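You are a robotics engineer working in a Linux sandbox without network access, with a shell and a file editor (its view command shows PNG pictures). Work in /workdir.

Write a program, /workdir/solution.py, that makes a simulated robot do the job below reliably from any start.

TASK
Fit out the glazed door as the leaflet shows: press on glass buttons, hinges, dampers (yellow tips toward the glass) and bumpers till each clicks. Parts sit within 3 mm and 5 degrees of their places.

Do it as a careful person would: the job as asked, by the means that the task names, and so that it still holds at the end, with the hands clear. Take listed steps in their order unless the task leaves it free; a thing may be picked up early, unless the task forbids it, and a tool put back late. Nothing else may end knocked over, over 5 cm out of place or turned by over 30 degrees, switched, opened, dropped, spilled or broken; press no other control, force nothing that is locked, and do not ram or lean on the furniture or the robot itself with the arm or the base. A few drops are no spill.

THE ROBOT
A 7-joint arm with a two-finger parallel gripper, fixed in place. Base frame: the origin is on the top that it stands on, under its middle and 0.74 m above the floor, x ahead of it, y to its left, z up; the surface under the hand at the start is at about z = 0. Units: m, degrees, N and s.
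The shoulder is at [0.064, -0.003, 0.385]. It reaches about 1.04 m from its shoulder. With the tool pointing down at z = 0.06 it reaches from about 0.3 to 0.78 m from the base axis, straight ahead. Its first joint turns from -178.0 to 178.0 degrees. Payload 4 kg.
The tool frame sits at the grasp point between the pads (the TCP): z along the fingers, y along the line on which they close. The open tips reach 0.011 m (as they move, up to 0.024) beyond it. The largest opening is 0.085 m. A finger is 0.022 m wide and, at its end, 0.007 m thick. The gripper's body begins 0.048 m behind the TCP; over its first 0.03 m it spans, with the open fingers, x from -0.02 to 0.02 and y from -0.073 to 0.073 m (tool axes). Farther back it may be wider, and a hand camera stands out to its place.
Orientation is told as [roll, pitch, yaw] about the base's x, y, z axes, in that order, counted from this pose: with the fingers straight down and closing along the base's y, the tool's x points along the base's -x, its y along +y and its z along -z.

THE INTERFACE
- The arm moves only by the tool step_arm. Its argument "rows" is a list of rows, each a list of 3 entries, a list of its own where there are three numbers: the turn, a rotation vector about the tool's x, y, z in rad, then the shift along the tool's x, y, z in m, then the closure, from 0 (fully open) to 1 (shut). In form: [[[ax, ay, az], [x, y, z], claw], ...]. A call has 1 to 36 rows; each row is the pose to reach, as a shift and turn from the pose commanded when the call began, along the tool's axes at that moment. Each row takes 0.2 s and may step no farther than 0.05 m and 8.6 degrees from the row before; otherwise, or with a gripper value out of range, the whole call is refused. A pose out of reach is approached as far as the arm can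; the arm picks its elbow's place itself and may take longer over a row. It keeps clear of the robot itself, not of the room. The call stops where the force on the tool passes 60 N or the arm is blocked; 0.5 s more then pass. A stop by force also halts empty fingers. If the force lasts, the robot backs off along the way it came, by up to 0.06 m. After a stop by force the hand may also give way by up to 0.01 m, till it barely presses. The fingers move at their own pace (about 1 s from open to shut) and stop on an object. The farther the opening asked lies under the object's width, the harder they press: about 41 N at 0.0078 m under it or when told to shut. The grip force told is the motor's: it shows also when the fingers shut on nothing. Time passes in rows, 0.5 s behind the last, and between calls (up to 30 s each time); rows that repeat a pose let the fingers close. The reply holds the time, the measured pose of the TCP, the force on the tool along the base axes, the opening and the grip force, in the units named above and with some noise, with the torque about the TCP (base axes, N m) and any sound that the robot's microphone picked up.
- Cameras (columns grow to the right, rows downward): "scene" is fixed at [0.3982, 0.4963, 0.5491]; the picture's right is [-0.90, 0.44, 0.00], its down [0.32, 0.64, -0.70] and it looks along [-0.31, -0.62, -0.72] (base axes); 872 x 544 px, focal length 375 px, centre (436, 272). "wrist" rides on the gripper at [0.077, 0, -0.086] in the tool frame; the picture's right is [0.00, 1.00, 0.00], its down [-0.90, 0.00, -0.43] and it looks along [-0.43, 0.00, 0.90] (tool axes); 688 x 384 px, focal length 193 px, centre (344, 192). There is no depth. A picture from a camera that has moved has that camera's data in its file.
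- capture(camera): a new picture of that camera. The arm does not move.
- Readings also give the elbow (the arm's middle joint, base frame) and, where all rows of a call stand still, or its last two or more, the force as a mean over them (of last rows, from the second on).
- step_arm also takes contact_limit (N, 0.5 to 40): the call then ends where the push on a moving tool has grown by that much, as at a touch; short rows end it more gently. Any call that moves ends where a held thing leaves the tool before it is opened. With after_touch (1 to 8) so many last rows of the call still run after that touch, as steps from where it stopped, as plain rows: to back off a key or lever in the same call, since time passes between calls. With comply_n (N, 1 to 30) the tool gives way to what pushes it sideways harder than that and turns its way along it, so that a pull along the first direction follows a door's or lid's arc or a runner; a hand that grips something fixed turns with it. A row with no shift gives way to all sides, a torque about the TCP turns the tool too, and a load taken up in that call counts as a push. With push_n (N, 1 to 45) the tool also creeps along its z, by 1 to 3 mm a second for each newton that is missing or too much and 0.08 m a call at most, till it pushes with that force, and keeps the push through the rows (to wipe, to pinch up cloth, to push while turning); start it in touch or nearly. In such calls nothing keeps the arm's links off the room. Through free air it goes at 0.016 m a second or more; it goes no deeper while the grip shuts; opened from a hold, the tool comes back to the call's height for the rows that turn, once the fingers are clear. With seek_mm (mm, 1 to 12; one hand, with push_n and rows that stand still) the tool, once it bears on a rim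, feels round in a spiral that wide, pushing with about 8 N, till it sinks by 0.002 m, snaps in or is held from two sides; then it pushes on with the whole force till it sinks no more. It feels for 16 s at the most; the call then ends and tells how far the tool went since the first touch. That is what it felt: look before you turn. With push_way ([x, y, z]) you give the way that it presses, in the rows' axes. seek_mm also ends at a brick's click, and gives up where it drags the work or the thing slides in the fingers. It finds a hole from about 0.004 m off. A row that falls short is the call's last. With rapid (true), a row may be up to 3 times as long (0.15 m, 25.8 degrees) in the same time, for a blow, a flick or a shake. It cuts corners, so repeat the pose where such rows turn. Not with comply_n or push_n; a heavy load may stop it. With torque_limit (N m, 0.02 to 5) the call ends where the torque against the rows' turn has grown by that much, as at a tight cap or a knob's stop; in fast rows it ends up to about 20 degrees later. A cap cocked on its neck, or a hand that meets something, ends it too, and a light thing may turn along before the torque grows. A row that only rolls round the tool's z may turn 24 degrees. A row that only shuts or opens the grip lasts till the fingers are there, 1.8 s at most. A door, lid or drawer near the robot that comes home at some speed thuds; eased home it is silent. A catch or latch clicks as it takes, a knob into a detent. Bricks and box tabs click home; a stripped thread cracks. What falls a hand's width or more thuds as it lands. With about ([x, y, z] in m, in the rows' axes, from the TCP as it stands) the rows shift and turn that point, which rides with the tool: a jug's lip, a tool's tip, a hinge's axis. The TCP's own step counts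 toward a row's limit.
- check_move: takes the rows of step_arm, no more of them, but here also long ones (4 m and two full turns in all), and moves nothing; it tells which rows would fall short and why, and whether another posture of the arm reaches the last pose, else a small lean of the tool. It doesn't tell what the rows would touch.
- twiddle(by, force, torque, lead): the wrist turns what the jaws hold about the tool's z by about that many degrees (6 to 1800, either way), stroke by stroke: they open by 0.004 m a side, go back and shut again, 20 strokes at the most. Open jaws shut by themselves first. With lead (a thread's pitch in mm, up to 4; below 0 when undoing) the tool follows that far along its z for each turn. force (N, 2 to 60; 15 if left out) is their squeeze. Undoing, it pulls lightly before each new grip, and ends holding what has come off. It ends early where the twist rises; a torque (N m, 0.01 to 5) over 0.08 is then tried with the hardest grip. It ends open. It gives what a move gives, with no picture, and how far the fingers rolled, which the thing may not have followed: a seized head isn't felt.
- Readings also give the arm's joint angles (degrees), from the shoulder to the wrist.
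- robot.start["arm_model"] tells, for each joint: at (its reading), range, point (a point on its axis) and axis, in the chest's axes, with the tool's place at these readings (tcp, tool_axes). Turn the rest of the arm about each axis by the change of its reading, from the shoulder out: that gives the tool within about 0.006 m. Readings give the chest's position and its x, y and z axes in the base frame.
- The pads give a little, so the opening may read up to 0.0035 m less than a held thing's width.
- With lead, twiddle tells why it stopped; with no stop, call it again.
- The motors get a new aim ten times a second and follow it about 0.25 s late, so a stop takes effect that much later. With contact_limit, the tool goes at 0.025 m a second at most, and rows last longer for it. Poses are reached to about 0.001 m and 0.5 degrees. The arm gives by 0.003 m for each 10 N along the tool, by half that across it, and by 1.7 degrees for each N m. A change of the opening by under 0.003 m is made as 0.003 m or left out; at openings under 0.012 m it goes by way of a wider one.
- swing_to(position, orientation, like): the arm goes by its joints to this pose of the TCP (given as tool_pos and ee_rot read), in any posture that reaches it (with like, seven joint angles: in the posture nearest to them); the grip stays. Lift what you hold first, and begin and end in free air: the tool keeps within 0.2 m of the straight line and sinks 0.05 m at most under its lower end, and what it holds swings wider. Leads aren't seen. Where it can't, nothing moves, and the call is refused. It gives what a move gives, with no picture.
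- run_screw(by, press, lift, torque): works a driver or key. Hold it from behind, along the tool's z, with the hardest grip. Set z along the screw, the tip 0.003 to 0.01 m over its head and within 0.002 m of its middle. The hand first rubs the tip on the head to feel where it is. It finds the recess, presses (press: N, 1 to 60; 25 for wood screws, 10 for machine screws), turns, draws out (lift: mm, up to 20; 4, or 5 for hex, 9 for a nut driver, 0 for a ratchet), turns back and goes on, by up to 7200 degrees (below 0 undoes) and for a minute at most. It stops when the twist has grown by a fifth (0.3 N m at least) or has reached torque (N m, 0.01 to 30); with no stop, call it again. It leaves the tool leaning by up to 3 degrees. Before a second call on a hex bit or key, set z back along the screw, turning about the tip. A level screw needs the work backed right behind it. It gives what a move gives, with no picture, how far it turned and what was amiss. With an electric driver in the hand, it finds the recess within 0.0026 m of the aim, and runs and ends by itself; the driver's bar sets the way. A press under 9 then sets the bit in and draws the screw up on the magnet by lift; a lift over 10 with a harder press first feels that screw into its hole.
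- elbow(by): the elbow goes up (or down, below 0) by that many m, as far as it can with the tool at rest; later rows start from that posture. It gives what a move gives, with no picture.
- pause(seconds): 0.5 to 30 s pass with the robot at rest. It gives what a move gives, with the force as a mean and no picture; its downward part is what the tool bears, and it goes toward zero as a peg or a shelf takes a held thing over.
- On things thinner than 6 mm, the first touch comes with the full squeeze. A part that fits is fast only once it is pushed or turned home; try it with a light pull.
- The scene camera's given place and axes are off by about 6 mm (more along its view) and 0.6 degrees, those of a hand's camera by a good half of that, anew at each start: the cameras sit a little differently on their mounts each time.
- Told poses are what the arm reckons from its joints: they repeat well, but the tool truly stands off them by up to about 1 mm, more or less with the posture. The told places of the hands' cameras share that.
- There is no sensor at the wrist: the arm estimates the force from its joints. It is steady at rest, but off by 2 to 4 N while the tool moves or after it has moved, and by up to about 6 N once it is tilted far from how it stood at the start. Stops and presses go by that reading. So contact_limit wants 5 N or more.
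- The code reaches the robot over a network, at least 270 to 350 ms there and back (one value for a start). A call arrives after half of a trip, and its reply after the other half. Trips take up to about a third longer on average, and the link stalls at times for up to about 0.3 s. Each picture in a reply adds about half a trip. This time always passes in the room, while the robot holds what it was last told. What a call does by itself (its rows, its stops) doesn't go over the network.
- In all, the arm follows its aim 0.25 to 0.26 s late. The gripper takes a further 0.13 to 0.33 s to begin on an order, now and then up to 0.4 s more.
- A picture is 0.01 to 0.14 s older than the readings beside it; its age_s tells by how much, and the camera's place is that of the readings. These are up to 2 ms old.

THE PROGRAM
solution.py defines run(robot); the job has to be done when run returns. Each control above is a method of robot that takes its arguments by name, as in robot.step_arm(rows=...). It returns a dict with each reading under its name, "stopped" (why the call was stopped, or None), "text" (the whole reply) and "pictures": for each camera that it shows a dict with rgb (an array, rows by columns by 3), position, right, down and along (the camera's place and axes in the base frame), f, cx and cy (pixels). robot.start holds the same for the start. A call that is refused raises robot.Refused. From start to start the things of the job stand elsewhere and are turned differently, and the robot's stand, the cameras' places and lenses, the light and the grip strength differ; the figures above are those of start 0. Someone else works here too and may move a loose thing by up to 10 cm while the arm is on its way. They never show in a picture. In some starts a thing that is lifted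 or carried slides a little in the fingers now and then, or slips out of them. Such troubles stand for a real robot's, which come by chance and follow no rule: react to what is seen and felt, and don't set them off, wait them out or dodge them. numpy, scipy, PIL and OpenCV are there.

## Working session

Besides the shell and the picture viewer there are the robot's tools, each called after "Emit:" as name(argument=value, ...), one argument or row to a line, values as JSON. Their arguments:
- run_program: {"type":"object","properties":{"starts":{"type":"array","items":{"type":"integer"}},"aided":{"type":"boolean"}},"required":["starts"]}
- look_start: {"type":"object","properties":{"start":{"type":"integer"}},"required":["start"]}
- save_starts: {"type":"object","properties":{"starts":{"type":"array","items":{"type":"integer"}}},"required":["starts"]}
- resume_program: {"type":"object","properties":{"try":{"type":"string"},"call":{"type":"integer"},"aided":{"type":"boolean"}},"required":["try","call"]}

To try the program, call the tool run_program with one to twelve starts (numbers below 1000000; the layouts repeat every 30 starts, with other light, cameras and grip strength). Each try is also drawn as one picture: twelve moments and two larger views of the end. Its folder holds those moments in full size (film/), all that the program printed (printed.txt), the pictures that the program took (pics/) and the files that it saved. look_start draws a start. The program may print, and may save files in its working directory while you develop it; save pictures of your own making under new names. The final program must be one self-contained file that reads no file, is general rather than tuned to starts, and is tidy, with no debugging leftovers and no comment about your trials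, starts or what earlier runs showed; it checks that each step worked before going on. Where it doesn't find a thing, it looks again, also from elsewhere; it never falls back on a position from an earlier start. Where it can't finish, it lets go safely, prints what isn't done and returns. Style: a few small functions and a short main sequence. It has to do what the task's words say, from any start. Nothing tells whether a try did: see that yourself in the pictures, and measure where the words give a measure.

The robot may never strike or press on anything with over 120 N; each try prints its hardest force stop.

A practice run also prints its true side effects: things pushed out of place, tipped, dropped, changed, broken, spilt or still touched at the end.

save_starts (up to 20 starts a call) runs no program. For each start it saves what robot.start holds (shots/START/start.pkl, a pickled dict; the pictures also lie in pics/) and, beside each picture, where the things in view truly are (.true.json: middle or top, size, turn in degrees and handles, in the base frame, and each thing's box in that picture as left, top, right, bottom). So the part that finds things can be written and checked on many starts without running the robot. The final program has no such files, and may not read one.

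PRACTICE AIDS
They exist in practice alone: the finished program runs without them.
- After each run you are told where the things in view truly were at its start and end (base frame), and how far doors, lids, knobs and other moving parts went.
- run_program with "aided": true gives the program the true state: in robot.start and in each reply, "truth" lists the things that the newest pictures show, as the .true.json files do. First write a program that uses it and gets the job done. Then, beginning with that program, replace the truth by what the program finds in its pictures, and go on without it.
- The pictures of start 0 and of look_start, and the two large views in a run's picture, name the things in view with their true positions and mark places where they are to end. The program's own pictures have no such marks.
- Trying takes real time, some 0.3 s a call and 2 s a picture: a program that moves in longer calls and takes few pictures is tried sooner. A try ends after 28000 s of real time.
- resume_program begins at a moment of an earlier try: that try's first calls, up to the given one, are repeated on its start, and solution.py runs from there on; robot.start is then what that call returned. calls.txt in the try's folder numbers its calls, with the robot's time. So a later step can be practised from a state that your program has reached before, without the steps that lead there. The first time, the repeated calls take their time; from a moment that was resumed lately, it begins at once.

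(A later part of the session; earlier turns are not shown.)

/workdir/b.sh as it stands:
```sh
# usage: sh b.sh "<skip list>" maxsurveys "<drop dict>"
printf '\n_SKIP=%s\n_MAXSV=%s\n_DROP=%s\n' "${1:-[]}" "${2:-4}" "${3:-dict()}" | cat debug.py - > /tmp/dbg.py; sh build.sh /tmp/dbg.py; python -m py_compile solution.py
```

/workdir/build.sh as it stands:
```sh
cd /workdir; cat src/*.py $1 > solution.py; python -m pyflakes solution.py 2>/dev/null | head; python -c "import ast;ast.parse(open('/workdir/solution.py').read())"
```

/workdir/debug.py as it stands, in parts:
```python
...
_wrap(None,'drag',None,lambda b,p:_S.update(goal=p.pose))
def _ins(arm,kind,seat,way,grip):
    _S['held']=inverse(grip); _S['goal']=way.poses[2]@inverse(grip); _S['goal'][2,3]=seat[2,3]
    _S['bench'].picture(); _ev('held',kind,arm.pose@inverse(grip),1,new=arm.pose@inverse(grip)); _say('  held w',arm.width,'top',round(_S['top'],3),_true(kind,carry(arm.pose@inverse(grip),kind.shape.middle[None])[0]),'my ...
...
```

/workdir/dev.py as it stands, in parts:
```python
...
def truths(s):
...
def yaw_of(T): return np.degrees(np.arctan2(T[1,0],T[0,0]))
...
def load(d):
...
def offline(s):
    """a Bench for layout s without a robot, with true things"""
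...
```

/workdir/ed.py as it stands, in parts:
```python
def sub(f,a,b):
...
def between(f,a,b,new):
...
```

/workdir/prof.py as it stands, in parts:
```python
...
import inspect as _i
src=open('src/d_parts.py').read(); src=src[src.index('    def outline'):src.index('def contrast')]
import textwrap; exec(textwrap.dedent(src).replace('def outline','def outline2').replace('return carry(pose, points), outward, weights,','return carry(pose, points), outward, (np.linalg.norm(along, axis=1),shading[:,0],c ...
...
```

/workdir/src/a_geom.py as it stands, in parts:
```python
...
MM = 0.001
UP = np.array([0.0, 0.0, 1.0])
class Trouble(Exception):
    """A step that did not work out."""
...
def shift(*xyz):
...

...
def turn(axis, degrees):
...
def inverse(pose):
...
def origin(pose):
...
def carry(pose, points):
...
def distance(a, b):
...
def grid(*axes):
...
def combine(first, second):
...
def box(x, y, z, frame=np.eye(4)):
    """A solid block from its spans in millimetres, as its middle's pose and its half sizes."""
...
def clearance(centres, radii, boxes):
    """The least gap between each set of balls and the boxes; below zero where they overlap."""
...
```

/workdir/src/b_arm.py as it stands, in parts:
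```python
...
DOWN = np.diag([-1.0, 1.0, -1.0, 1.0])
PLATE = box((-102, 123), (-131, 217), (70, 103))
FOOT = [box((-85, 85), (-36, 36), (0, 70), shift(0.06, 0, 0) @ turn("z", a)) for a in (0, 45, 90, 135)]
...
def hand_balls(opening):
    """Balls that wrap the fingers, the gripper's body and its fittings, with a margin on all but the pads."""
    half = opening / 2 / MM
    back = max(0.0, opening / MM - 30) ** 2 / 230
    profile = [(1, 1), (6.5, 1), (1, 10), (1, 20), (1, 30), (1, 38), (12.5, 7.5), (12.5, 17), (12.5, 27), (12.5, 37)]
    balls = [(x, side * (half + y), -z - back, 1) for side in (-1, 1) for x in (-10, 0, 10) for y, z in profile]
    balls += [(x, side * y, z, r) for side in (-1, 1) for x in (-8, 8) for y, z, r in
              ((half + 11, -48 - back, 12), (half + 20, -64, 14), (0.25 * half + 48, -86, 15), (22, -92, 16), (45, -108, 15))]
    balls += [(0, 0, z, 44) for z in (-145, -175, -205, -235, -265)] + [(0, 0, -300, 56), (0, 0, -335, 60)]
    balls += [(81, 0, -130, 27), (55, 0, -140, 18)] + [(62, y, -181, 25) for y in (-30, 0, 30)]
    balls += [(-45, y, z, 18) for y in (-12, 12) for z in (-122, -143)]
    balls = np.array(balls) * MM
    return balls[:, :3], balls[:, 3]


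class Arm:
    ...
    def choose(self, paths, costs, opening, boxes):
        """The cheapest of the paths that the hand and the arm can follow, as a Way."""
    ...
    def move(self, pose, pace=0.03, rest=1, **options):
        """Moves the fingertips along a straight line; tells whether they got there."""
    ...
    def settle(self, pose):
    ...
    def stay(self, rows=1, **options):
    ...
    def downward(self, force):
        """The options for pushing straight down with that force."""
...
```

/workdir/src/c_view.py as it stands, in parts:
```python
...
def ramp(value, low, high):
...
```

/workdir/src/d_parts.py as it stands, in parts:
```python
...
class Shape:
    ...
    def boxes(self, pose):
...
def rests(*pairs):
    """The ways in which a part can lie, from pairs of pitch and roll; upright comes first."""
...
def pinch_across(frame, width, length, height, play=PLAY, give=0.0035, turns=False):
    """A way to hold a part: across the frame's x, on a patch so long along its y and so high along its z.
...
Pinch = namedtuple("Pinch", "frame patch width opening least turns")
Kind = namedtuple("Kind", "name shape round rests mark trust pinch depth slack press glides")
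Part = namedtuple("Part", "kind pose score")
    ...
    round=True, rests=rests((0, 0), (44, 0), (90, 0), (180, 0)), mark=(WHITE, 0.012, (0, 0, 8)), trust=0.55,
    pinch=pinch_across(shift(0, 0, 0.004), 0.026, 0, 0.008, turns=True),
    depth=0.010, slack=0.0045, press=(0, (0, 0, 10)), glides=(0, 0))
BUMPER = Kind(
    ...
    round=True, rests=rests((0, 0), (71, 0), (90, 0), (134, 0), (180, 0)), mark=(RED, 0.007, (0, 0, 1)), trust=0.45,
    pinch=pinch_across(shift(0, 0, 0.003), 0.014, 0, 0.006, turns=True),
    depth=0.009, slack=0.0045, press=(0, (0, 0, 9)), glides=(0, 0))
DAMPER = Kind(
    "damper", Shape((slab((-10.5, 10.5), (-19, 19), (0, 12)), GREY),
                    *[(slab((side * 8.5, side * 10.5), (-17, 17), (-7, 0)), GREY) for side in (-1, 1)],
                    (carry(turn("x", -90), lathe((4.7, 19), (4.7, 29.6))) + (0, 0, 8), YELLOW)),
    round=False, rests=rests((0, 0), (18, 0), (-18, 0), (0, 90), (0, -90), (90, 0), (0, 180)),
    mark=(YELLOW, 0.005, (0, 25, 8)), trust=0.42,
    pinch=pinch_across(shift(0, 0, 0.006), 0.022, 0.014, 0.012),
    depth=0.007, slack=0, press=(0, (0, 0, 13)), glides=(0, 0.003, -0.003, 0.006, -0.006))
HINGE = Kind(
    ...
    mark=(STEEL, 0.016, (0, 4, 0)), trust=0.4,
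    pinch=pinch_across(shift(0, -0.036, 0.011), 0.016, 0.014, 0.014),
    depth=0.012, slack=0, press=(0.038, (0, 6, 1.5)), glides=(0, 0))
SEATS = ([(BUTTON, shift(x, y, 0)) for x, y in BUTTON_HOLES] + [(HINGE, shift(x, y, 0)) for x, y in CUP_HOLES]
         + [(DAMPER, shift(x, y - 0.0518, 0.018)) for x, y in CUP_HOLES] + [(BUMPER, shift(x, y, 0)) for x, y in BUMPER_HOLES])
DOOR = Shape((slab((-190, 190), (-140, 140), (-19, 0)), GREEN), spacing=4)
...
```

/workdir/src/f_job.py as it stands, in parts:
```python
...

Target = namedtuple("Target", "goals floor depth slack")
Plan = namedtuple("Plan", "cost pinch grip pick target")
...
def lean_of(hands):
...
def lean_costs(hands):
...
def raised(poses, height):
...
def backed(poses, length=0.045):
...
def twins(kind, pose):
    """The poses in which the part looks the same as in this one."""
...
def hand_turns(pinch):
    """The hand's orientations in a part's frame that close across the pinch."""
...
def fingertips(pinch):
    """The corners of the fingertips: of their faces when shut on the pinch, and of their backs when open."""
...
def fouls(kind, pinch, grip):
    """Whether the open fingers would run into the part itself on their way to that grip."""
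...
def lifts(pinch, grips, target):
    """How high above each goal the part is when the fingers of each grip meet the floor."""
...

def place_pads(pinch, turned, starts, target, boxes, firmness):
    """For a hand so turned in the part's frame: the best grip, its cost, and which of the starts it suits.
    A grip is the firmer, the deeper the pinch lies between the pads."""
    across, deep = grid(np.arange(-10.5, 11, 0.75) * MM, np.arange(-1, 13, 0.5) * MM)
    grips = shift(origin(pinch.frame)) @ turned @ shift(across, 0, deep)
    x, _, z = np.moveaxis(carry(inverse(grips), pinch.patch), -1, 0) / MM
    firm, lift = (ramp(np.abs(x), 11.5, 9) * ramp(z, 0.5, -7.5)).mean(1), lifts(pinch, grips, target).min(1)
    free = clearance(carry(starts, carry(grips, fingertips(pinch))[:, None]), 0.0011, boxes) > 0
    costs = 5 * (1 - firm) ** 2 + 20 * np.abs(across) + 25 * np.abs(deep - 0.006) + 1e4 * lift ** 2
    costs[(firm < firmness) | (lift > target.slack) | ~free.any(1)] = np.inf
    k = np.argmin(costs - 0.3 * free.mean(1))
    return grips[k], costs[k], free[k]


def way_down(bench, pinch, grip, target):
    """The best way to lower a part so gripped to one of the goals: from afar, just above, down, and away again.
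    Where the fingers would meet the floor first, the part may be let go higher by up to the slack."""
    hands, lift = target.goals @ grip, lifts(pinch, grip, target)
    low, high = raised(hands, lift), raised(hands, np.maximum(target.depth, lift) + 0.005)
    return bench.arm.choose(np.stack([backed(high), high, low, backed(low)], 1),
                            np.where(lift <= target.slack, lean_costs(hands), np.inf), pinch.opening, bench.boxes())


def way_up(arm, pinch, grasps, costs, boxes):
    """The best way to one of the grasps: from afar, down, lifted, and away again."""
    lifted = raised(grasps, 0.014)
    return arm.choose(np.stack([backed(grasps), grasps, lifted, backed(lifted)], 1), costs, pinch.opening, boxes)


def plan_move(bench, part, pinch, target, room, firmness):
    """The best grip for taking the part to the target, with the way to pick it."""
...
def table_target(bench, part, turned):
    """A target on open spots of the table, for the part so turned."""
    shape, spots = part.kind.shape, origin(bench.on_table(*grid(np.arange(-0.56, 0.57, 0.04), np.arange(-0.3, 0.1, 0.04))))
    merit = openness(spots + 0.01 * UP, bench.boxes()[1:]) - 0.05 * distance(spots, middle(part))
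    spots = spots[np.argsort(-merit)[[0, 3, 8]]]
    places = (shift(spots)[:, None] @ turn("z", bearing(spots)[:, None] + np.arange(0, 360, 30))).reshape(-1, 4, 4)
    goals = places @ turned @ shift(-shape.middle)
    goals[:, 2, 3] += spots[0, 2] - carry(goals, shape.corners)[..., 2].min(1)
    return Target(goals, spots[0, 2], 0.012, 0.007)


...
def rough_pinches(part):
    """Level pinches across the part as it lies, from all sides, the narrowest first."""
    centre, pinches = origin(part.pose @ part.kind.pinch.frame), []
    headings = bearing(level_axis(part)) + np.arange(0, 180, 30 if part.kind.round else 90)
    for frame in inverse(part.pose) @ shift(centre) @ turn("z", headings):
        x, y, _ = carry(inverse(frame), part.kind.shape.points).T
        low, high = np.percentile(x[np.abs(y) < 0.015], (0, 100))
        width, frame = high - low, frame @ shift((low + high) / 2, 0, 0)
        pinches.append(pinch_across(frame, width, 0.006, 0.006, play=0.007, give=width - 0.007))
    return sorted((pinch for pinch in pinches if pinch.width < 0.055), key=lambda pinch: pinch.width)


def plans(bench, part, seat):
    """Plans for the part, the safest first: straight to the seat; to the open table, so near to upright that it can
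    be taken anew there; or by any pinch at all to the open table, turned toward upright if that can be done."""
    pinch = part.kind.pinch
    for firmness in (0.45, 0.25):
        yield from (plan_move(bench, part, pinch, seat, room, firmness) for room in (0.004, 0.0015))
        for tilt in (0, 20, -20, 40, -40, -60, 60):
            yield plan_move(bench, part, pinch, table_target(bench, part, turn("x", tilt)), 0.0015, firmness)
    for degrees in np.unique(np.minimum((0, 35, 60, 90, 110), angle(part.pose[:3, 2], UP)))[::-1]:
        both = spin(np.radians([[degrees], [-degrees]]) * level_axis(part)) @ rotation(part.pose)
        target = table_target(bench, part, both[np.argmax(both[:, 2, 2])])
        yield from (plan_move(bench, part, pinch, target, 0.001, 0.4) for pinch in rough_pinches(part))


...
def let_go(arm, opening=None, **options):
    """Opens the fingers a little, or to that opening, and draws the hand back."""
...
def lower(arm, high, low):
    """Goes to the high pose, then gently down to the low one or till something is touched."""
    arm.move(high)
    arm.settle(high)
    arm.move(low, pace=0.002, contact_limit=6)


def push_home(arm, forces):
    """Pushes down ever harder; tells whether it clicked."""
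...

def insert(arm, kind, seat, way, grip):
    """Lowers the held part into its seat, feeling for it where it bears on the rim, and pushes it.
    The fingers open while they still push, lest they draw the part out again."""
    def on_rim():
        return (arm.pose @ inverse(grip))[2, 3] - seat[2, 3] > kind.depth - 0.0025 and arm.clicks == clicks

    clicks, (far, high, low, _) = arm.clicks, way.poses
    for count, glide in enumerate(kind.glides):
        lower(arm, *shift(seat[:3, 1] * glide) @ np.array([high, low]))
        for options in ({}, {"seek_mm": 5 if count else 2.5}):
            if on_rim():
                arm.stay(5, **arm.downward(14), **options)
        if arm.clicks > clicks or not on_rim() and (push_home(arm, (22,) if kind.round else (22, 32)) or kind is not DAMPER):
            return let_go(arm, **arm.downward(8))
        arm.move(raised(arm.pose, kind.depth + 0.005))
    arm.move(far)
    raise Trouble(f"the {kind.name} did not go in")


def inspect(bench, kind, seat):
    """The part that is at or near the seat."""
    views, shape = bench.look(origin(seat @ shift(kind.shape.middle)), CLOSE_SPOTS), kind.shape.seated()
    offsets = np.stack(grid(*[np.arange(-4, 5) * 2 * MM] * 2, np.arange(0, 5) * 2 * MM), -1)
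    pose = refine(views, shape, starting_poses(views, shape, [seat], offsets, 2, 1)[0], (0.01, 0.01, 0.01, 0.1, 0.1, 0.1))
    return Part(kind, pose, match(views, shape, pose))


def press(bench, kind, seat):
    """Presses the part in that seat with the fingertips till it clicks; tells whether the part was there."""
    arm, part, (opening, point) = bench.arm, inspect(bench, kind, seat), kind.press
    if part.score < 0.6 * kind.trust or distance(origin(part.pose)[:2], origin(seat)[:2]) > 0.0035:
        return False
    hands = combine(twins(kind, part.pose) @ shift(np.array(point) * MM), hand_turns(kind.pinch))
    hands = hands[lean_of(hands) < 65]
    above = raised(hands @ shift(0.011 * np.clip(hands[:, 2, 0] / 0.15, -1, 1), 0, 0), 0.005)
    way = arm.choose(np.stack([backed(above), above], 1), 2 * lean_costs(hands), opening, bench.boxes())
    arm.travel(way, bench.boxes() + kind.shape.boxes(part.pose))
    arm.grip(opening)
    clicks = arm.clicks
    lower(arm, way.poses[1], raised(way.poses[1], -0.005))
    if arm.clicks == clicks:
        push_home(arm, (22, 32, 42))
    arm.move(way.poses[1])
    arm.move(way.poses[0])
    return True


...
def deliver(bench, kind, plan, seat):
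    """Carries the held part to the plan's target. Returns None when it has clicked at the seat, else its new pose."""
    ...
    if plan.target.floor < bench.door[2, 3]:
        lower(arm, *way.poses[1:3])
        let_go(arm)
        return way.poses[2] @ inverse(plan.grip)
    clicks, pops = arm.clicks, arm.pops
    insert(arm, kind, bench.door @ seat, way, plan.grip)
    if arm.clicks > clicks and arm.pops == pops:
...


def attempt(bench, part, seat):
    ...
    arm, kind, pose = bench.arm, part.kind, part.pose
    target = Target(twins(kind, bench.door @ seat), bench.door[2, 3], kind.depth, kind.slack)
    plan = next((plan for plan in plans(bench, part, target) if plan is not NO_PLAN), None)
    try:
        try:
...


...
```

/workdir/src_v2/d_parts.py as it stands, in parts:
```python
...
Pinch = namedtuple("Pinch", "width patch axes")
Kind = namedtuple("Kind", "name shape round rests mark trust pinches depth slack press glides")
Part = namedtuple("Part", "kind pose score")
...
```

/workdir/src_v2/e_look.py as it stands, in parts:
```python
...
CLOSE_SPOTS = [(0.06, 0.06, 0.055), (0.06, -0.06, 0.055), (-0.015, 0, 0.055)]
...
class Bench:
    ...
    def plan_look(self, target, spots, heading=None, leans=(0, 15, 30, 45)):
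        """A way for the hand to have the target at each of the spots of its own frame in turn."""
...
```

```bash
cd /workdir && rm -rf src_v3 && cp -r src src_v3 && cat ed.py && cat > e1.py <<'E'
from ed import *
A,B,D,F='src/a_geom.py','src/b_arm.py','src/d_parts.py','src/f_job.py'
sub(B,'PLATE = box((-102, 123), (-131, 217), (70, 103))','PLATE = box((-102, 120.5), (-131, 217), (69, 103))')
between(B,'    profile = [(1, 1)','    balls += [(x, side * y, z, r)','''    profile = [(10, 1, z) for z in (1, 13, 25, 38)] + [(10, 6.5, z) for z in range(1, 38, 6)] + [(7, 12.5, z) for z in range(7, 38, 6)]
    balls = [(edge * x, side * (half + y), -z - back, 1) for side in (-1, 1) for edge in (-1, 0, 1) for x, y, z in profile]
''')
sub(D,'"name shape round rests mark trust pinch depth slack press glides"','"name shape round rests mark trust pinches depth slack press glides"')
sub(D,'pinch=pinch_across(shift(0, 0, 0.004), 0.026, 0, 0.008, turns=True),','pinches=[pinch_across(shift(0, 0, 0.004), 0.026, 0, 0.008, turns=True)],')
sub(D,'pinch=pinch_across(shift(0, 0, 0.003), 0.014, 0, 0.006, turns=True),','pinches=[pinch_across(shift(0, 0, 0.003), 0.014, 0, 0.006, turns=True)],')
sub(D,'pinch=pinch_across(shift(0, 0, 0.006), 0.022, 0.014, 0.012),','''pinches=[pinch_across(shift(0, 0, 0.006), 0.022, 0.014, 0.012),
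             pinch_across(shift(0, 0.016, 0.008), 0.022, 0.006, 0.008, play=0.0065)],''')
sub(D,'pinch=pinch_across(shift(0, -0.036, 0.011), 0.016, 0.014, 0.014),','''pinches=[pinch_across(shift(0, -0.036, 0.011), 0.016, 0.014, 0.014),
             pinch_across(shift(0, -0.029, 0.013), 0.016, 0.008, 0.01, play=0.0065)],''')
sub(D,'press=(0, (0, 0, 10))','press=(0, [(0, 0, 10)])')
sub(D,'press=(0, (0, 0, 9))','press=(0, [(0, 0, 9)])')
sub(D,'press=(0, (0, 0, 13))','press=(0, [(0, 0, 13), (0, 8, 13), (0, 15, 13)])')
sub(D,'press=(0.038, (0, 6, 1.5))','press=(0.038, [(0, 6, 1.5)])')
sub(D,'y - 0.0518','y - 0.0503')
sub(D,'part.kind.pinch.frame','part.kind.pinches[0].frame')
s=open(F).read().replace('part.kind.pinch.frame','part.kind.pinches[0].frame'); open(F,'w').write(s)
sub(F,'Target = namedtuple("Target", "goals floor depth slack")','Target = namedtuple("Target", "goals floor depth slack lead hover")')
between(F,'def place_pads','def way_up','''def place_pads(pinch, turned, starts, target, boxes, firmness):
    """For a hand so turned in the part's frame: the best grip, its cost, and which of the starts it suits.
    A grip is the firmer, the deeper the pinch lies between the pads."""
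    across, deep = grid(np.arange(-10.5, 11, 0.75) * MM, np.arange(-1, 13, 0.5) * MM)
    grips = shift(origin(pinch.frame)) @ turned @ shift(across, 0, deep)
    x, _, z = np.moveaxis(carry(inverse(grips), pinch.patch), -1, 0) / MM
    firm, lift = (ramp(np.abs(x), 11.5, 9) * ramp(z, 0.5, -7.5)).mean(1), lifts(pinch, grips, target).min(1)
    free = clearance(carry(starts, carry(grips, fingertips(pinch))[:, None]), 0.0011, boxes) > 0
    costs = 5 * (1 - firm) ** 2 + 20 * np.abs(across) + 25 * np.abs(deep - 0.006) + 1e4 * lift ** 2
    costs[(firm < firmness) | (lift > target.slack) | ~free.any(1)] = np.inf
    if target.lead.any():
        centres, radii = hand_balls(pinch.opening)
        costs[clearance(carry(raised(target.goals[0], target.hover) @ grips, centres), radii, [PLATE]) < 0] = np.inf
    k = np.argmin(costs - 0.3 * free.mean(1))
    return grips[k], costs[k], free[k]


def way_down(bench, pinch, grip, target):
    """The best way to lower a part so gripped to one of the goals: from afar to above the lead, down to the hover,
    level to above the goal, down, and away again. Where the fingers would meet the floor first, the part may be
    let go higher by up to the slack."""
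    hands, lift, lead = target.goals @ grip, lifts(pinch, grip, target), shift(target.lead)
    low, near = raised(hands, lift), raised(hands, np.maximum(target.hover, lift))
    high = lead @ raised(hands, np.maximum(target.depth, lift) + 0.005)
    return bench.arm.choose(np.stack([backed(high), high, lead @ near, near, low, backed(low)], 1),
                            np.where(lift <= target.slack, lean_costs(hands), np.inf), pinch.opening, bench.boxes())


''')
sub(F,'    return Target(goals, spots[0, 2], 0.012, 0.007)\n','''    return Target(goals, spots[0, 2], 0.012, 0.007, np.zeros(3), 0.017)


def seat_target(bench, kind, seat):
    """A target at the seat. Where the robot's base plate overhangs it, the part comes down ahead of the plate
    and hovers low enough to pass under it."""
    corners, leads = carry(seat, kind.shape.corners), np.arange(0, 0.05, 0.005)[:, None] * seat[:3, 1]
    place, half = PLATE
    lead = leads[np.argmax(clearance((corners + leads[:, None]) * (1, 1, 0) + place[2, 3] * UP, 0.003, [PLATE]) > 0)]
    hover = place[2, 3] - half[2] - corners[:, 2].max() - 0.003 if lead.any() else kind.depth + 0.005
    return Target(twins(kind, seat), bench.door[2, 3], kind.depth, kind.slack, lead, hover)
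''')
between(F,'def plans(','    for degrees in np.unique','''def seat_plans(bench, part, seat, firmness):
    return (plan_move(bench, part, pinch, seat, room, firmness) for pinch in part.kind.pinches for room in (0.004, 0.0015))


def handy_target(bench, part, seat):
    """A target on the table, with the part so turned that it is easily taken from there to the seat."""
    table = table_target(bench, part, part.kind.rests[0])
    costs = [min(plan_move(bench, part._replace(pose=goal), pinch, seat, 0.004, 0.25).cost for pinch in part.kind.pinches)
             for goal in table.goals[:12]]
    return table._replace(goals=table.goals[np.argsort(costs)[:3]])


def plans(bench, part, seat):
    """Plans for the part, the safest first: straight to the seat; to the open table, so near to upright that it can
    be taken anew there; or by any pinch at all to the open table, turned toward upright if that can be done."""
    pinch = part.kind.pinches[0]
    for firmness in (0.45, 0.25):
        yield from seat_plans(bench, part, seat, 0.25 if seat.lead.any() else firmness)
        if not part.kind.round and part.pose[2, 2] > 0.9:
            yield plan_move(bench, part, pinch, handy_target(bench, part, seat), 0.0015, firmness)
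        for tilt in (0, 20, -20, 40, -40, -60, 60):
            yield plan_move(bench, part, pinch, table_target(bench, part, turn("x", tilt)), 0.0015, firmness)
''')
sub(F,'''    """Goes to the high pose, then gently down to the low one or till something is touched."""
    arm.move(high)
    arm.settle(high)
    arm.move(low, pace=0.002, contact_limit=6)''','''    """Goes to the high pose, then gently to the low one or till something is touched; tells whether it got there."""
    arm.move(high)
    arm.settle(high)
    return arm.move(low, pace=0.002, contact_limit=6)''')
between(F,'def insert(','def inspect(','''def insert(arm, kind, seat, way, plan):
    """Lowers the held part into its seat, feeling for it where it bears on the rim, and pushes it.
    The fingers open while they still push, lest they draw the part out again."""
    def on_rim():
        return (arm.pose @ inverse(plan.grip))[2, 3] - seat[2, 3] > kind.depth - 0.0025 and arm.clicks == clicks

    clicks, (far, high, entry, near, low, _) = arm.clicks, way.poses
    if plan.target.lead.any():
        if not lower(arm, high, entry):
            arm.stay(5, **arm.downward(14))
        lower(arm, entry, near)
    for count, glide in enumerate(kind.glides):
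        above, below = shift(seat[:3, 1] * glide) @ np.array([near, low])
        lower(arm, above, below)
        for options in ({}, {"seek_mm": 5 if count else 2.5}):
            if on_rim():
                arm.stay(5, **arm.downward(14), **options)
        if arm.clicks > clicks or not on_rim() and (push_home(arm, (22,) if kind.round else (22, 32)) or kind is not DAMPER):
            return let_go(arm, plan.pinch.opening, **arm.downward(8))
        arm.move(raised(arm.pose, max(above[2, 3] - arm.pose[2, 3], 0.002)))
    for pose in (entry, high, far):
        arm.move(pose, pace=0.01)
    raise Trouble(f"the {kind.name} did not go in")


''')
sub(F,'''    arm, part, (opening, point) = bench.arm, inspect(bench, kind, seat), kind.press''','''    arm, part, (opening, points) = bench.arm, inspect(bench, kind, seat), kind.press''')
sub(F,'''    hands = combine(twins(kind, part.pose) @ shift(np.array(point) * MM), hand_turns(kind.pinch))''','''    spots = shift(np.array(points) * MM)
    hands = combine(combine(twins(kind, part.pose), spots), hand_turns(kind.pinches[0]))''')
sub(F,'''    way = arm.choose(np.stack([backed(above), above], 1), 2 * lean_costs(hands), opening, bench.boxes())''','''    costs = 2 * lean_costs(hands) + 200 * distance(origin(hands), origin(part.pose @ spots[0]))
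    way = arm.choose(np.stack([backed(above), above], 1), costs, opening, bench.boxes())''')
sub(F,'''        lower(arm, *way.poses[1:3])
        let_go(arm)
        return way.poses[2] @ inverse(plan.grip)''','''        high, low = way.poses[[1, 4]]
        lower(arm, high, low)
        let_go(arm)
        return low @ inverse(plan.grip)''')
sub(F,'insert(arm, kind, bench.door @ seat, way, plan.grip)','insert(arm, kind, bench.door @ seat, way, plan)')
sub(F,'''    target = Target(twins(kind, bench.door @ seat), bench.door[2, 3], kind.depth, kind.slack)
''','''    target = seat_target(bench, kind, bench.door @ seat)
''')
sub('debug.py','''def _ins(arm,kind,seat,way,grip):
    _S['held']=inverse(grip); _S['goal']=way.poses[2]@inverse(grip)''','''def _ins(arm,kind,seat,way,plan):
    grip=plan.grip; _S['held']=inverse(grip); _S['goal']=way.poses[4]@inverse(grip)''')
E
python e1.py; sh build.sh; cat > seattest.py <<'E'
from dev import *
def door_of(s):
    T=[t for t in truths(s) if t['name']=='glazed door']
    return None if not T else shift(*T[0]['centre'][:2],.034)@turn('z',T[0]['yaw'])
if __name__=='__main__':
  for s in eval(sys.argv[1]):
    b=offline(s); b.door=door_of(s)
    if b.door is None: print(s,'no door'); continue
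    print(f"{s} {origin(b.door)[:2]} {yaw_of(b.door):.0f}")
    for k,seat in SEATS:
        T=seat_target(b,k,b.door@seat)
        if not k.round:
          line=f"   {k.name} lead {np.linalg.norm(T.lead)*1e3:.0f} hover {T.hover*1e3:.1f}"
          for pinch in k.pinches:
            ok=[]
            for t in hand_turns(pinch):
                if lean_of(T.goals[0]@t)>87: continue
                rest=k.rests[0].copy(); rest[2,3]=-carry(rest,k.shape.corners)[:,2].min()
                g,c,_=place_pads(pinch,t,rest[None],T,[box((-500,500),(-500,500),(-50,0))],.25)
                if np.isfinite(c) and not fouls(k,pinch,g) and np.isfinite(way_down(b,pinch,g,T).cost):
                    ok.append((round(np.degrees(np.arctan2(t[1,2],-t[2,2]))),'c' if t[1,0]>0 else 'a',c,origin(g)[1:]*1e3))
            line+=' |'
            for side in 'ac':
                L=[o for o in ok if o[1]==side]
                if L: o=min(L,key=lambda o:o[2]+(o[0]/45)**2); line+=f" {side}[{min(o[0] for o in L)},{max(o[0] for o in L)}] best {o[0]} c{o[2]:.1f} {o[3].round(1)}"
          v=b.plan_look(origin(b.door@seat@shift(k.shape.middle)),CLOSE_SPOTS); print(line,'look',round(v.cost,1),flush=True)
        b.done.append((k,seat))
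E
OMP_NUM_THREADS=1 python seattest.py "(17,15,28,2,0)"
```

```text
def sub(f,a,b):
    f='/workdir/'+f; s=open(f).read(); assert s.count(a)==1,(f,s.count(a),a); open(f,'w').write(s.replace(a,b))
def between(f,a,b,new):
    f='/workdir/'+f; s=open(f).read(); i=s.index(a); j=s.index(b,i) if b else len(s); open(f,'w').write(s[:i]+new+s[j:])
17 [0.325 0.184] -45
   hinge lead 0 hover 17.0 | a[-60,-5] best -5 c0.2 [-36.8   2. ] c[-50,65] best -5 c0.2 [-36.8   2. ] | a[-60,-5] best -5 c0.1 [-29.8   3.5] c[-50,70] best -5 c0.1 [-29.8   3.5] look 1.1
   hinge lead 40 hover 14.0 | a[-55,-50] best -50 c2.9 [-34.2   9.6] c[-50,-50] best -50 c2.9 [-34.2   9.6] | a[-60,-35] best -35 c0.3 [-32.7   7.7] c[-50,-35] best -35 c0.3 [-32.7   7.7] look 2.5
   damper lead 0 hover 12.0 | a[-65,-5] best -5 c0.1 [-0.9 -4.5] c[-50,70] best -5 c0.1 [-0.9 -4.5] | a[-65,-5] best -5 c0.1 [15.2 -1. ] c[-55,70] best -5 c0.1 [15.2 -1. ] look 1.1
   damper lead 30 hover 1.3 | | a[-60,-25] best -30 c0.9 [19.1 -0.1] c[-50,-25] best -30 c0.9 [19.1 -0.1] look 1.9
15 [ 0.31 -0.2 ] -90
   hinge lead 0 hover 17.0 | a[-60,60] best 0 c0.2 [-36.   1.] c[-50,75] best 0 c0.2 [-36.   1.] | a[-60,60] best 0 c0.1 [-29.   3.] c[-50,75] best 0 c0.1 [-29.   3.] look 0.5
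   hinge lead 15 hover 14.0 | a[-60,-25] best -25 c0.6 [-40.1   5.7] c[-50,-25] best -25 c0.6 [-40.1   5.7] | a[-60,-25] best -25 c0.1 [-32.4   5.7] c[-50,-25] best -25 c0.1 [-32.4   5.7] look 2.4
   damper lead 0 hover 12.0 | a[-65,65] best 0 c0.1 [ 0.  -4.5] c[-50,85] best 0 c0.1 [ 0.  -4.5] | a[-65,65] best 0 c0.1 [16. -1.] c[-55,85] best 0 c0.1 [16. -1.] look 0.3
   damper lead 5 hover 1.3 | a[-65,-30] best -30 c0.3 [-4.4 -0.1] c[-50,-30] best -30 c0.3 [-4.4 -0.1] | a[-65,-25] best -25 c0.1 [12.2 -0.2] c[-55,-25] best -25 c0.1 [12.2 -0.2] look 1.6
28 [ 0.31 -0.25] -90
   hinge lead 0 hover 17.0 | a[-60,60] best 0 c0.2 [-36.   1.] c[-50,75] best 0 c0.2 [-36.   1.] | a[-60,60] best 0 c0.1 [-29.   3.] c[-50,75] best 0 c0.1 [-29.   3.] look 0.3
   hinge lead 15 hover 14.0 | a[-60,-20] best -20 c0.5 [-38.2   4.9] c[-50,-20] best -20 c0.5 [-38.2   4.9] | a[-60,-20] best -20 c0.1 [-31.9   5. ] c[-50,-20] best -20 c0.1 [-31.9   5. ] look 1.9
   damper lead 0 hover 12.0 | a[-65,65] best 0 c0.1 [ 0.  -4.5] c[-50,85] best 0 c0.1 [ 0.  -4.5] | a[-65,65] best 0 c0.1 [16. -1.] c[-55,85] best 0 c0.1 [16. -1.] look 0.3
   damper lead 5 hover 1.3 | a[-65,-25] best -25 c0.2 [-3.4 -1.3] c[-50,-25] best -25 c0.2 [-3.4 -1.3] | a[-65,-20] best -20 c0.1 [12.9 -0.5] c[-55,-20] best -20 c0.1 [12.9 -0.5] look 1.7
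2 [0.361 0.149] -45
   hinge lead 0 hover 17.0 | a[-60,60] best 0 c0.2 [-36.   1.] c[-50,75] best 0 c0.2 [-36.   1.] | a[-60,60] best 0 c0.1 [-29.   3.] c[-50,75] best 0 c0.1 [-29.   3.] look 1.2
   hinge lead 0 hover 17.0 | a[-60,-15] best -15 c0.3 [-38.7   3.9] c[-50,-15] best -15 c0.3 [-38.7   3.9] | a[-60,-15] best -15 c0.1 [-31.3   4.3] c[-50,-15] best -15 c0.1 [-31.3   4.3] look 2.0
   damper lead 0 hover 12.0 | a[-65,65] best 0 c0.1 [ 0.  -4.5] c[-50,85] best 0 c0.1 [ 0.  -4.5] | a[-65,65] best 0 c0.1 [16. -1.] c[-55,85] best 0 c0.1 [16. -1.] look 1.2
   damper lead 0 hover 12.0 | a[-65,-20] best -20 c0.2 [-2.9 -2. ] c[-50,-20] best -20 c0.2 [-2.9 -2. ] | a[-65,-15] best -15 c0.1 [13.7 -0.7] c[-55,-15] best -15 c0.1 [13.7 -0.7] look 1.9
0 [0.396 0.113] -45
   hinge lead 0 hover 17.0 | a[-60,60] best 0 c0.2 [-36.   1.] c[-50,75] best 0 c0.2 [-36.   1.] | a[-60,60] best 0 c0.1 [-29.   3.] c[-50,75] best 0 c0.1 [-29.   3.] look 0.7
   hinge lead 0 hover 17.0 | a[-60,-15] best -15 c0.3 [-38.7   3.9] c[-50,-15] best -15 c0.3 [-38.7   3.9] | a[-60,-15] best -15 c0.1 [-31.3   4.3] c[-50,-15] best -15 c0.1 [-31.3   4.3] look 1.9
   damper lead 0 hover 12.0 | a[-65,65] best 0 c0.1 [ 0.  -4.5] c[-50,85] best 0 c0.1 [ 0.  -4.5] | a[-65,65] best 0 c0.1 [16. -1.] c[-55,85] best 0 c0.1 [16. -1.] look 0.6
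   damper lead 0 hover 12.0 | a[-65,-20] best -20 c0.2 [-2.9 -2. ] c[-50,-20] best -20 c0.2 [-2.9 -2. ] | a[-65,-15] best -15 c0.1 [13.7 -0.7] c[-55,-15] best -15 c0.1 [13.7 -0.7] look 1.8
```

```bash
cd /workdir && export OMP_NUM_THREADS=1; cat > t.py <<'E'
from dev import *
L=pickle.load(open('runs/040_start10/limits.pkl','rb'))
def balls(opening,k1,k2):
    half = opening / 2 / MM
    back = max(0.0, opening / MM - 30) ** 2 / 230
    profile = [(10, 1, z) for z in (1, 13, 25, 38)] + [(10, 6.5, z) for z in range(1, 38, 6)] + [(7, 12.5, z) for z in range(7, 38, 6)]
    b=[(s*x,side*(half+y),-z-back,1) for side in(-1,1) for s in (-1,0,1) for x,y,z in profile]
    b += [(x, side * y, z, r) for side in (-1, 1) for x in (-8, 8) for y, z, r in
              ((half + k1[0], k1[1] - back, k1[2]), (half + k2[0], k2[1], k2[2]), (0.25 * half + 48, -86, 15), (22, -92, 16), (45, -108, 15))]
    b=np.array(b)*MM; return b[:,:3],b[:,3]
for k1,k2 in (((11,-48,12),(20,-64,14)),((11,-48,14),(20,-64,14)),((13,-46,12),(20,-64,16)),((11,-46,14),(21,-64,16)),((13,-46,13),(22,-64,15))):
    print(k1,k2)
    G=[]
    for op,a,b,hit in L:
        C,R=balls(op,k1,k2); G.append([clearance(carry(h,C),R,[PLATE])*1e3 for h in(a,b)])
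    G=np.array(G).mean(1).reshape(4,4,6)
    for k in (0,2): print(np.hstack([G[k,j,:4] for j in range(4)]).round(1))
E
python t.py
```

```text
(11, -48, 12) (20, -64, 14)
[ 0.8  3.9 -1.1 -2.1  1.   1.4 -0.8 -1.8  2.1 -0.5 -0.  -1.8  3.7  1.4  1.  -1.5]
[-0.2  3.1 -2.1 -1.8  1.4  1.7 -0.4 -1.4  1.4 -0.2  0.2 -1.4  1.2  0.5  0.8 -2.6]
(11, -48, 14) (20, -64, 14)
[ 0.8  2.3 -3.1 -2.1  0.9  0.9 -0.8 -1.8  1.4 -0.5 -0.  -1.8  1.7  1.4  1.  -1.5]
[-0.2  1.2 -4.1 -1.8  1.3  1.3 -0.4 -1.4  0.3 -0.2  0.2 -1.4 -0.8  0.5  0.8 -2.6]
(13, -46, 12) (20, -64, 16)
[-1.2  1.9 -3.3 -2.3 -1.   0.  -0.8 -1.8  0.9 -0.5 -0.  -1.8  1.   1.4  1.  -1.5]
[-2.2  1.1 -4.3 -1.9 -0.6  0.4 -0.4 -1.4 -0.2 -0.2  0.2 -1.4 -1.4  0.5  0.8 -2.6]
(11, -46, 14) (21, -64, 16)
[-1.9  1.4 -3.9 -3.1 -1.7 -0.6 -0.8 -1.8  0.3 -0.5 -0.  -1.8  0.4  1.4  1.  -1.5]
[-2.8  0.6 -4.9 -2.8 -1.3 -0.3 -0.4 -1.4 -0.8 -0.2  0.2 -1.4 -2.   0.5  0.8 -2.6]
(13, -46, 13) (22, -64, 15)
[-1.5  1.4 -4.3 -3.2 -1.4 -0.3 -0.8 -1.8 -0.1 -0.5 -0.  -1.8  0.   1.4  1.  -1.5]
[-2.5  0.3 -5.3 -2.9 -1.   0.  -0.4 -1.4 -1.2 -0.2  0.2 -1.4 -2.4  0.5  0.8 -2.6]
```

```bash
cd /workdir && export OMP_NUM_THREADS=1; cat > e1.py <<'E'
from ed import *
sub('src/b_arm.py','((half + 11, -48 - back, 12), (half + 20, -64, 14),','((half + 13, -46 - back, 13), (half + 22, -64, 15),')
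E
python e1.py; python seattest.py "(17,15)"; sh b.sh "[]" 2; python rs.py 037_start10 5 1520 8; grep -n "seen hinge\|DONE" runs/037_start10/log.txt | head -12; sed -n 705,716p runs/037_start10/calls.txt | cut -c1-150
```

```text
17 [0.325 0.184] -45
   hinge lead 0 hover 17.0 | a[-60,-5] best -5 c0.2 [-36.8   2. ] c[-50,65] best -5 c0.2 [-36.8   2. ] | a[-60,-5] best -5 c0.1 [-29.8   3.5] c[-50,70] best -5 c0.1 [-29.8   3.5] look 1.1
   hinge lead 40 hover 14.0 | a[-55,-50] best -50 c2.9 [-34.2   9.6] c[-50,-50] best -50 c2.9 [-34.2   9.6] | a[-60,-40] best -40 c0.2 [-34.1   8.1] c[-50,-40] best -40 c0.2 [-34.1   8.1] look 2.5
   damper lead 0 hover 12.0 | a[-65,-5] best -5 c0.1 [-0.9 -4.5] c[-50,70] best -5 c0.1 [-0.9 -4.5] | a[-65,-5] best -5 c0.1 [15.2 -1. ] c[-55,70] best -5 c0.1 [15.2 -1. ] look 1.1
   damper lead 30 hover 1.3 | | a[-60,-35] best -35 c1.7 [19.8  0.4] c[-50,-35] best -35 c1.7 [19.8  0.4] look 1.9
15 [ 0.31 -0.2 ] -90
   hinge lead 0 hover 17.0 | a[-60,60] best 0 c0.2 [-36.   1.] c[-50,70] best 0 c0.2 [-36.   1.] | a[-60,60] best 0 c0.1 [-29.   3.] c[-50,70] best 0 c0.1 [-29.   3.] look 0.5
   hinge lead 15 hover 14.0 | a[-60,-25] best -25 c0.6 [-40.1   5.7] c[-50,-25] best -25 c0.6 [-40.1   5.7] | a[-60,-25] best -25 c0.1 [-32.4   5.7] c[-50,-25] best -25 c0.1 [-32.4   5.7] look 2.4
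   damper lead 0 hover 12.0 | a[-65,65] best 0 c0.1 [ 0.  -4.5] c[-50,85] best 0 c0.1 [ 0.  -4.5] | a[-65,65] best 0 c0.1 [16. -1.] c[-55,85] best 0 c0.1 [16. -1.] look 0.3
   damper lead 5 hover 1.3 | a[-65,-30] best -30 c0.3 [-4.4 -0.1] c[-50,-30] best -30 c0.3 [-4.4 -0.1] | a[-65,-25] best -25 c0.1 [12.2 -0.2] c[-55,-25] best -25 c0.1 [12.2 -0.2] look 1.6
33:[531 c247 r380] DONE glass button
55:[758 c365 r510] DONE glass button
81:[1034 c497 r648] DONE glass button
118:[1380 c648 r846] DONE glass button
119:[1396 c658 r855] seen hinge [0.209 0.453 0.011] tilt 14 score 0.61 err [-0.4 -0.4  0.3] true tilt 13 yaw 151.0
123:[1453 c687 r888] seen hinge [0.32  0.034 0.043] tilt 19 score 0.56 err [ 0.2 -0.5  0.2] true tilt 19 yaw -31.0
131:[1507 c713 r913] DONE hinge
132:[1520 c720 r922] seen hinge [-0.038  0.514  0.011] tilt 13 score 0.63 err [-0.  -1.   0.3] true tilt 13 yaw -166.0
138:[1575 c746 r953] seen hinge [-0.062  0.532  0.01 ] tilt 15 score 0.58 err [-0.4 -1.1 -0.9] true tilt 13 yaw 157.0
143:[1631 c774 r985] seen hinge [-0.055  0.538  0.01 ] tilt 15 score 0.59 err [-0.8 -0.5 -0.5] true tilt 13 yaw 128.0
148:[1682 c798 r1013] seen hinge [-0.054  0.538  0.011] tilt 13 score 0.62 err [-1.4 -0.7  0.3] true tilt 13 yaw 126.0
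153:[1737 c826 r1045] seen hinge [-0.055  0.538  0.011] tilt 14 score 0.62 err [-0.7 -0.5  0.2] true tilt 13 yaw 126.0
705 1493.8 s step_arm
706 1495.9 s step_arm
707 1497.8 s step_arm
708 1499.3 s step_arm
709 1501.3 s step_arm
710 1503.7 s swing_to
711 1505.7 s step_arm
712 1507.3 s step_arm
713 1507.7 s capture
714 1512.6 s swing_to
715 1514.2 s step_arm
716 1514.7 s capture
```

```bash
cd /workdir && sed -i 's/for kind,seat in SEATS\[5:8\]/for kind,seat in (SEATS[5],SEATS[7])/' solution.py && tail -3 solution.py
```

```text
    try:
        for kind,seat in (SEATS[5],SEATS[7]): install(b,kind,seat)
    except Trouble as e: print('stopped',e)
```

Emit:
resume_program(
  try="037_start10",
  call=24,
  aided=true,
)

```text
start 10: the program ran to its end; ended at 280 s after 107 calls; force stops 0; side effects: none; picture: runs/042_start10/film.png
truly, at the start (base frame, m): glass button middle [0.285, -0.221, 0.01], turned 124.0 degrees; glass button middle [0.514, -0.252, 0.01], turned -139.0 degrees; glass button middle [0.602, -0.152, 0.01], turned -129.0 degrees; glass button middle [0.416, -0.21, 0.01], turned 60.0 degrees; cup hinge middle [0.209, 0.453, 0.011], turned 151.0 degrees; cup hinge middle [-0.038, 0.515, 0.011], turned -166.0 degrees; clip-on damper middle [0.005, 0.338, 0.018], turned -17.0 degrees; clip-on damper middle [0.098, 0.325, 0.018], turned -33.0 degrees; door bumper middle [0.596, 0.039, 0.007], turned -23.0 degrees; door bumper middle [0.263, -0.167, 0.007], turned -123.0 degrees; peg block middle [0.526, -0.089, 0.009], turned -51.0 degrees
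truly, at the end (base frame, m): glass button middle [0.285, -0.221, 0.01], turned 124.0 degrees; glass button middle [0.602, -0.152, 0.01], turned -129.0 degrees; glass button middle [0.416, -0.21, 0.01], turned 60.0 degrees; cup hinge middle [0.209, 0.453, 0.011], turned 151.0 degrees; cup hinge middle [0.139, 0.16, 0.037], turned -45.0 degrees; clip-on damper middle [0.13, 0.15, 0.054], turned -45.0 degrees; clip-on damper middle [0.098, 0.325, 0.018], turned -33.0 degrees; door bumper middle [0.596, 0.039, 0.007], turned -23.0 degrees; glazed door middle [0.326, 0.184, 0.025], turned -45.0 degrees; leaflet middle [0.49, 0.429, 0.133], turned -47.0 degrees; hinge board middle [0.034, 0.344, 0.012], turned -49.0 degrees; peg block middle [0.526, -0.089, 0.009], turned -51.0 degrees
fitted 7 clicks 7 pops 0 real 123
```

```bash
cd /workdir && cut -c1-170 runs/042_start10/log.txt
```

```text
[72 c11 r14] seen hinge [-0.038  0.514  0.011] tilt 14 score 0.64 err [ 0.2 -0.9  0.3] true tilt 13 yaw -166.0
[72 c11 r16]   plan seat 7.9 room 0.004 0.25 leans 41 55 grip [  0.  -34.7  10.1]
[120 c30 r39]   held w 0.0161 top 0.11 err [0.2 0.  0.1] true tilt 0 yaw -45.0 my tilt 0
[127 c35 r43]   lowered [ 0.1 40.7 14.   0.1  0.   0.1] None
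[138 c40 r50]   lowered [-0.4  0.4 14.4  0.2  0.   0.1] None
[146 c45 r54]   lowered [0.6 0.1 2.9 0.2 0.1 0. ] stopped in row 9: the force on
[148 c46 r56]   push 22  F 21.0 w 0.0161  snap [ 0.3  0.1  1.1 -0.6 -0.   0.1]
[149 c47 r57]   open 8  F -0.5 w 0.0273   -6.2
[181 c60 r70]   door moved [ 0.4 -0.2  0. ] [([-0.1, -0.9], 0.01)]
[181 c60 r70] DONE hinge
[194 c67 r81] seen damper [0.004 0.338 0.018] tilt 0 score 0.66 err [-0.8  0.5 -0.3] true tilt 0 yaw -17.0
[194 c67 r84]   plan seat inf room 0.004 0.25
[194 c67 r86]   plan seat inf room 0.0015 0.25
[194 c67 r88]   plan seat 4.2 room 0.004 0.25 leans 35 35 grip [ 0.  19.8  0.4]
[238 c86 r106]   held w 0.0224 top 0.101 err [ 0.2 -0.3  0.4] true tilt 0 yaw -45.0 my tilt 0
[247 c91 r110]   lowered [ 0.  30.2  1.4 -0.   0.   0.2] None
[253 c93 r112]   lowered [0.1 0.9 1.9 0.2 0.1 0. ] None
[259 c98 r116]   lowered [0.1 0.9 2.  0.2 0.1 0. ] None
[262 c99 r117]   push 22  F 22.6 w 0.0224  snap [ 0.1  1.4 -0.7 -0.7 -0.   0.2]
[263 c100 r118]   open 8  F 0.2 w 0.0283   -6.0
[279 c107 r123]   door moved [ 0.1  0.4 -0. ] [([-0.7, -0.7], -0.03)]
[279 c107 r123] DONE damper
```

View /workdir/runs/042_start10/film.png

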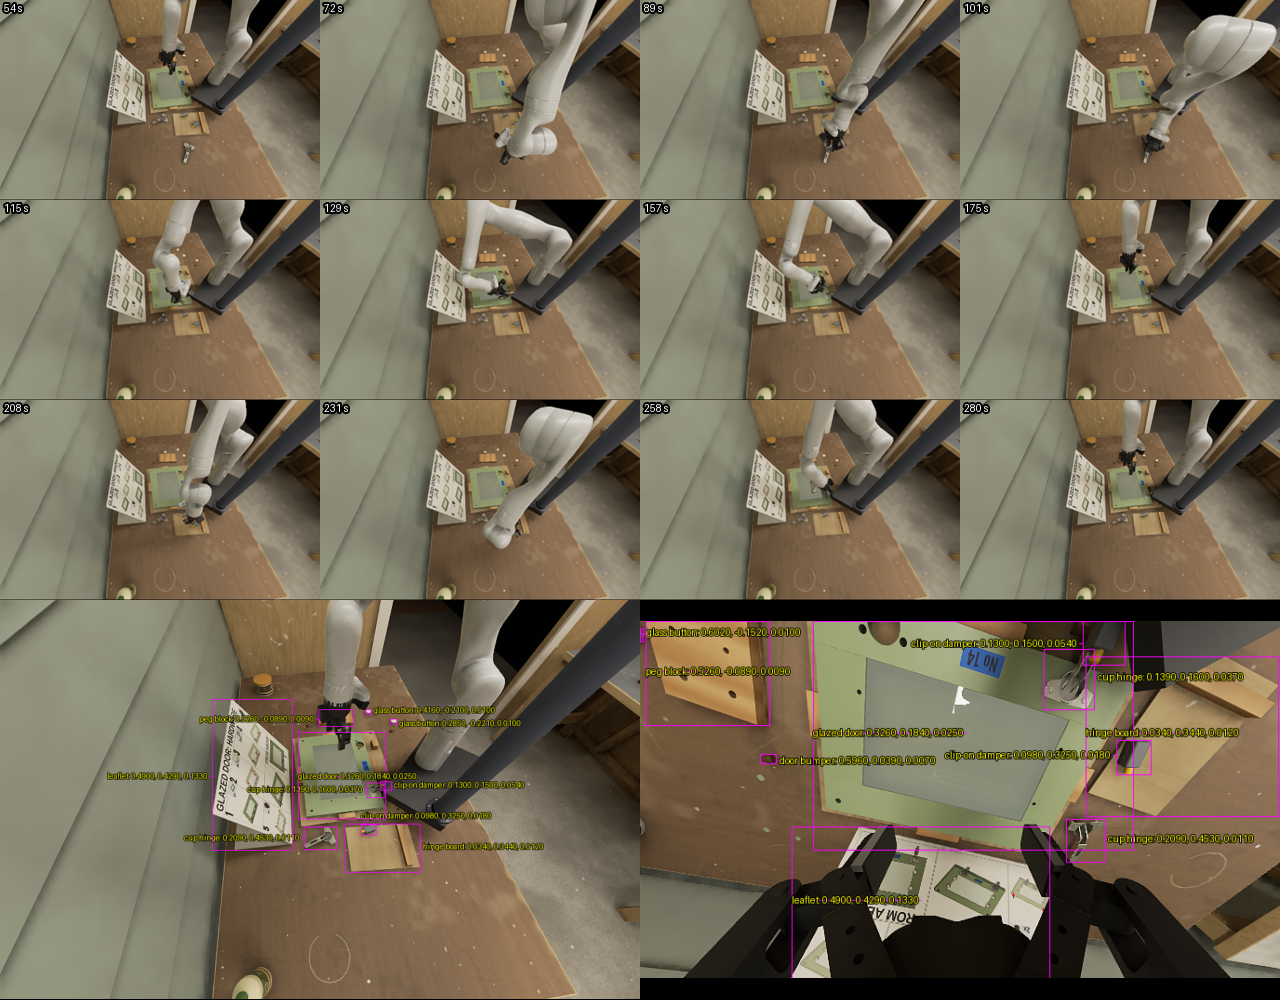

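```bash
cd /workdir && sh b.sh "[]" 3
```

```text
(no output)
```

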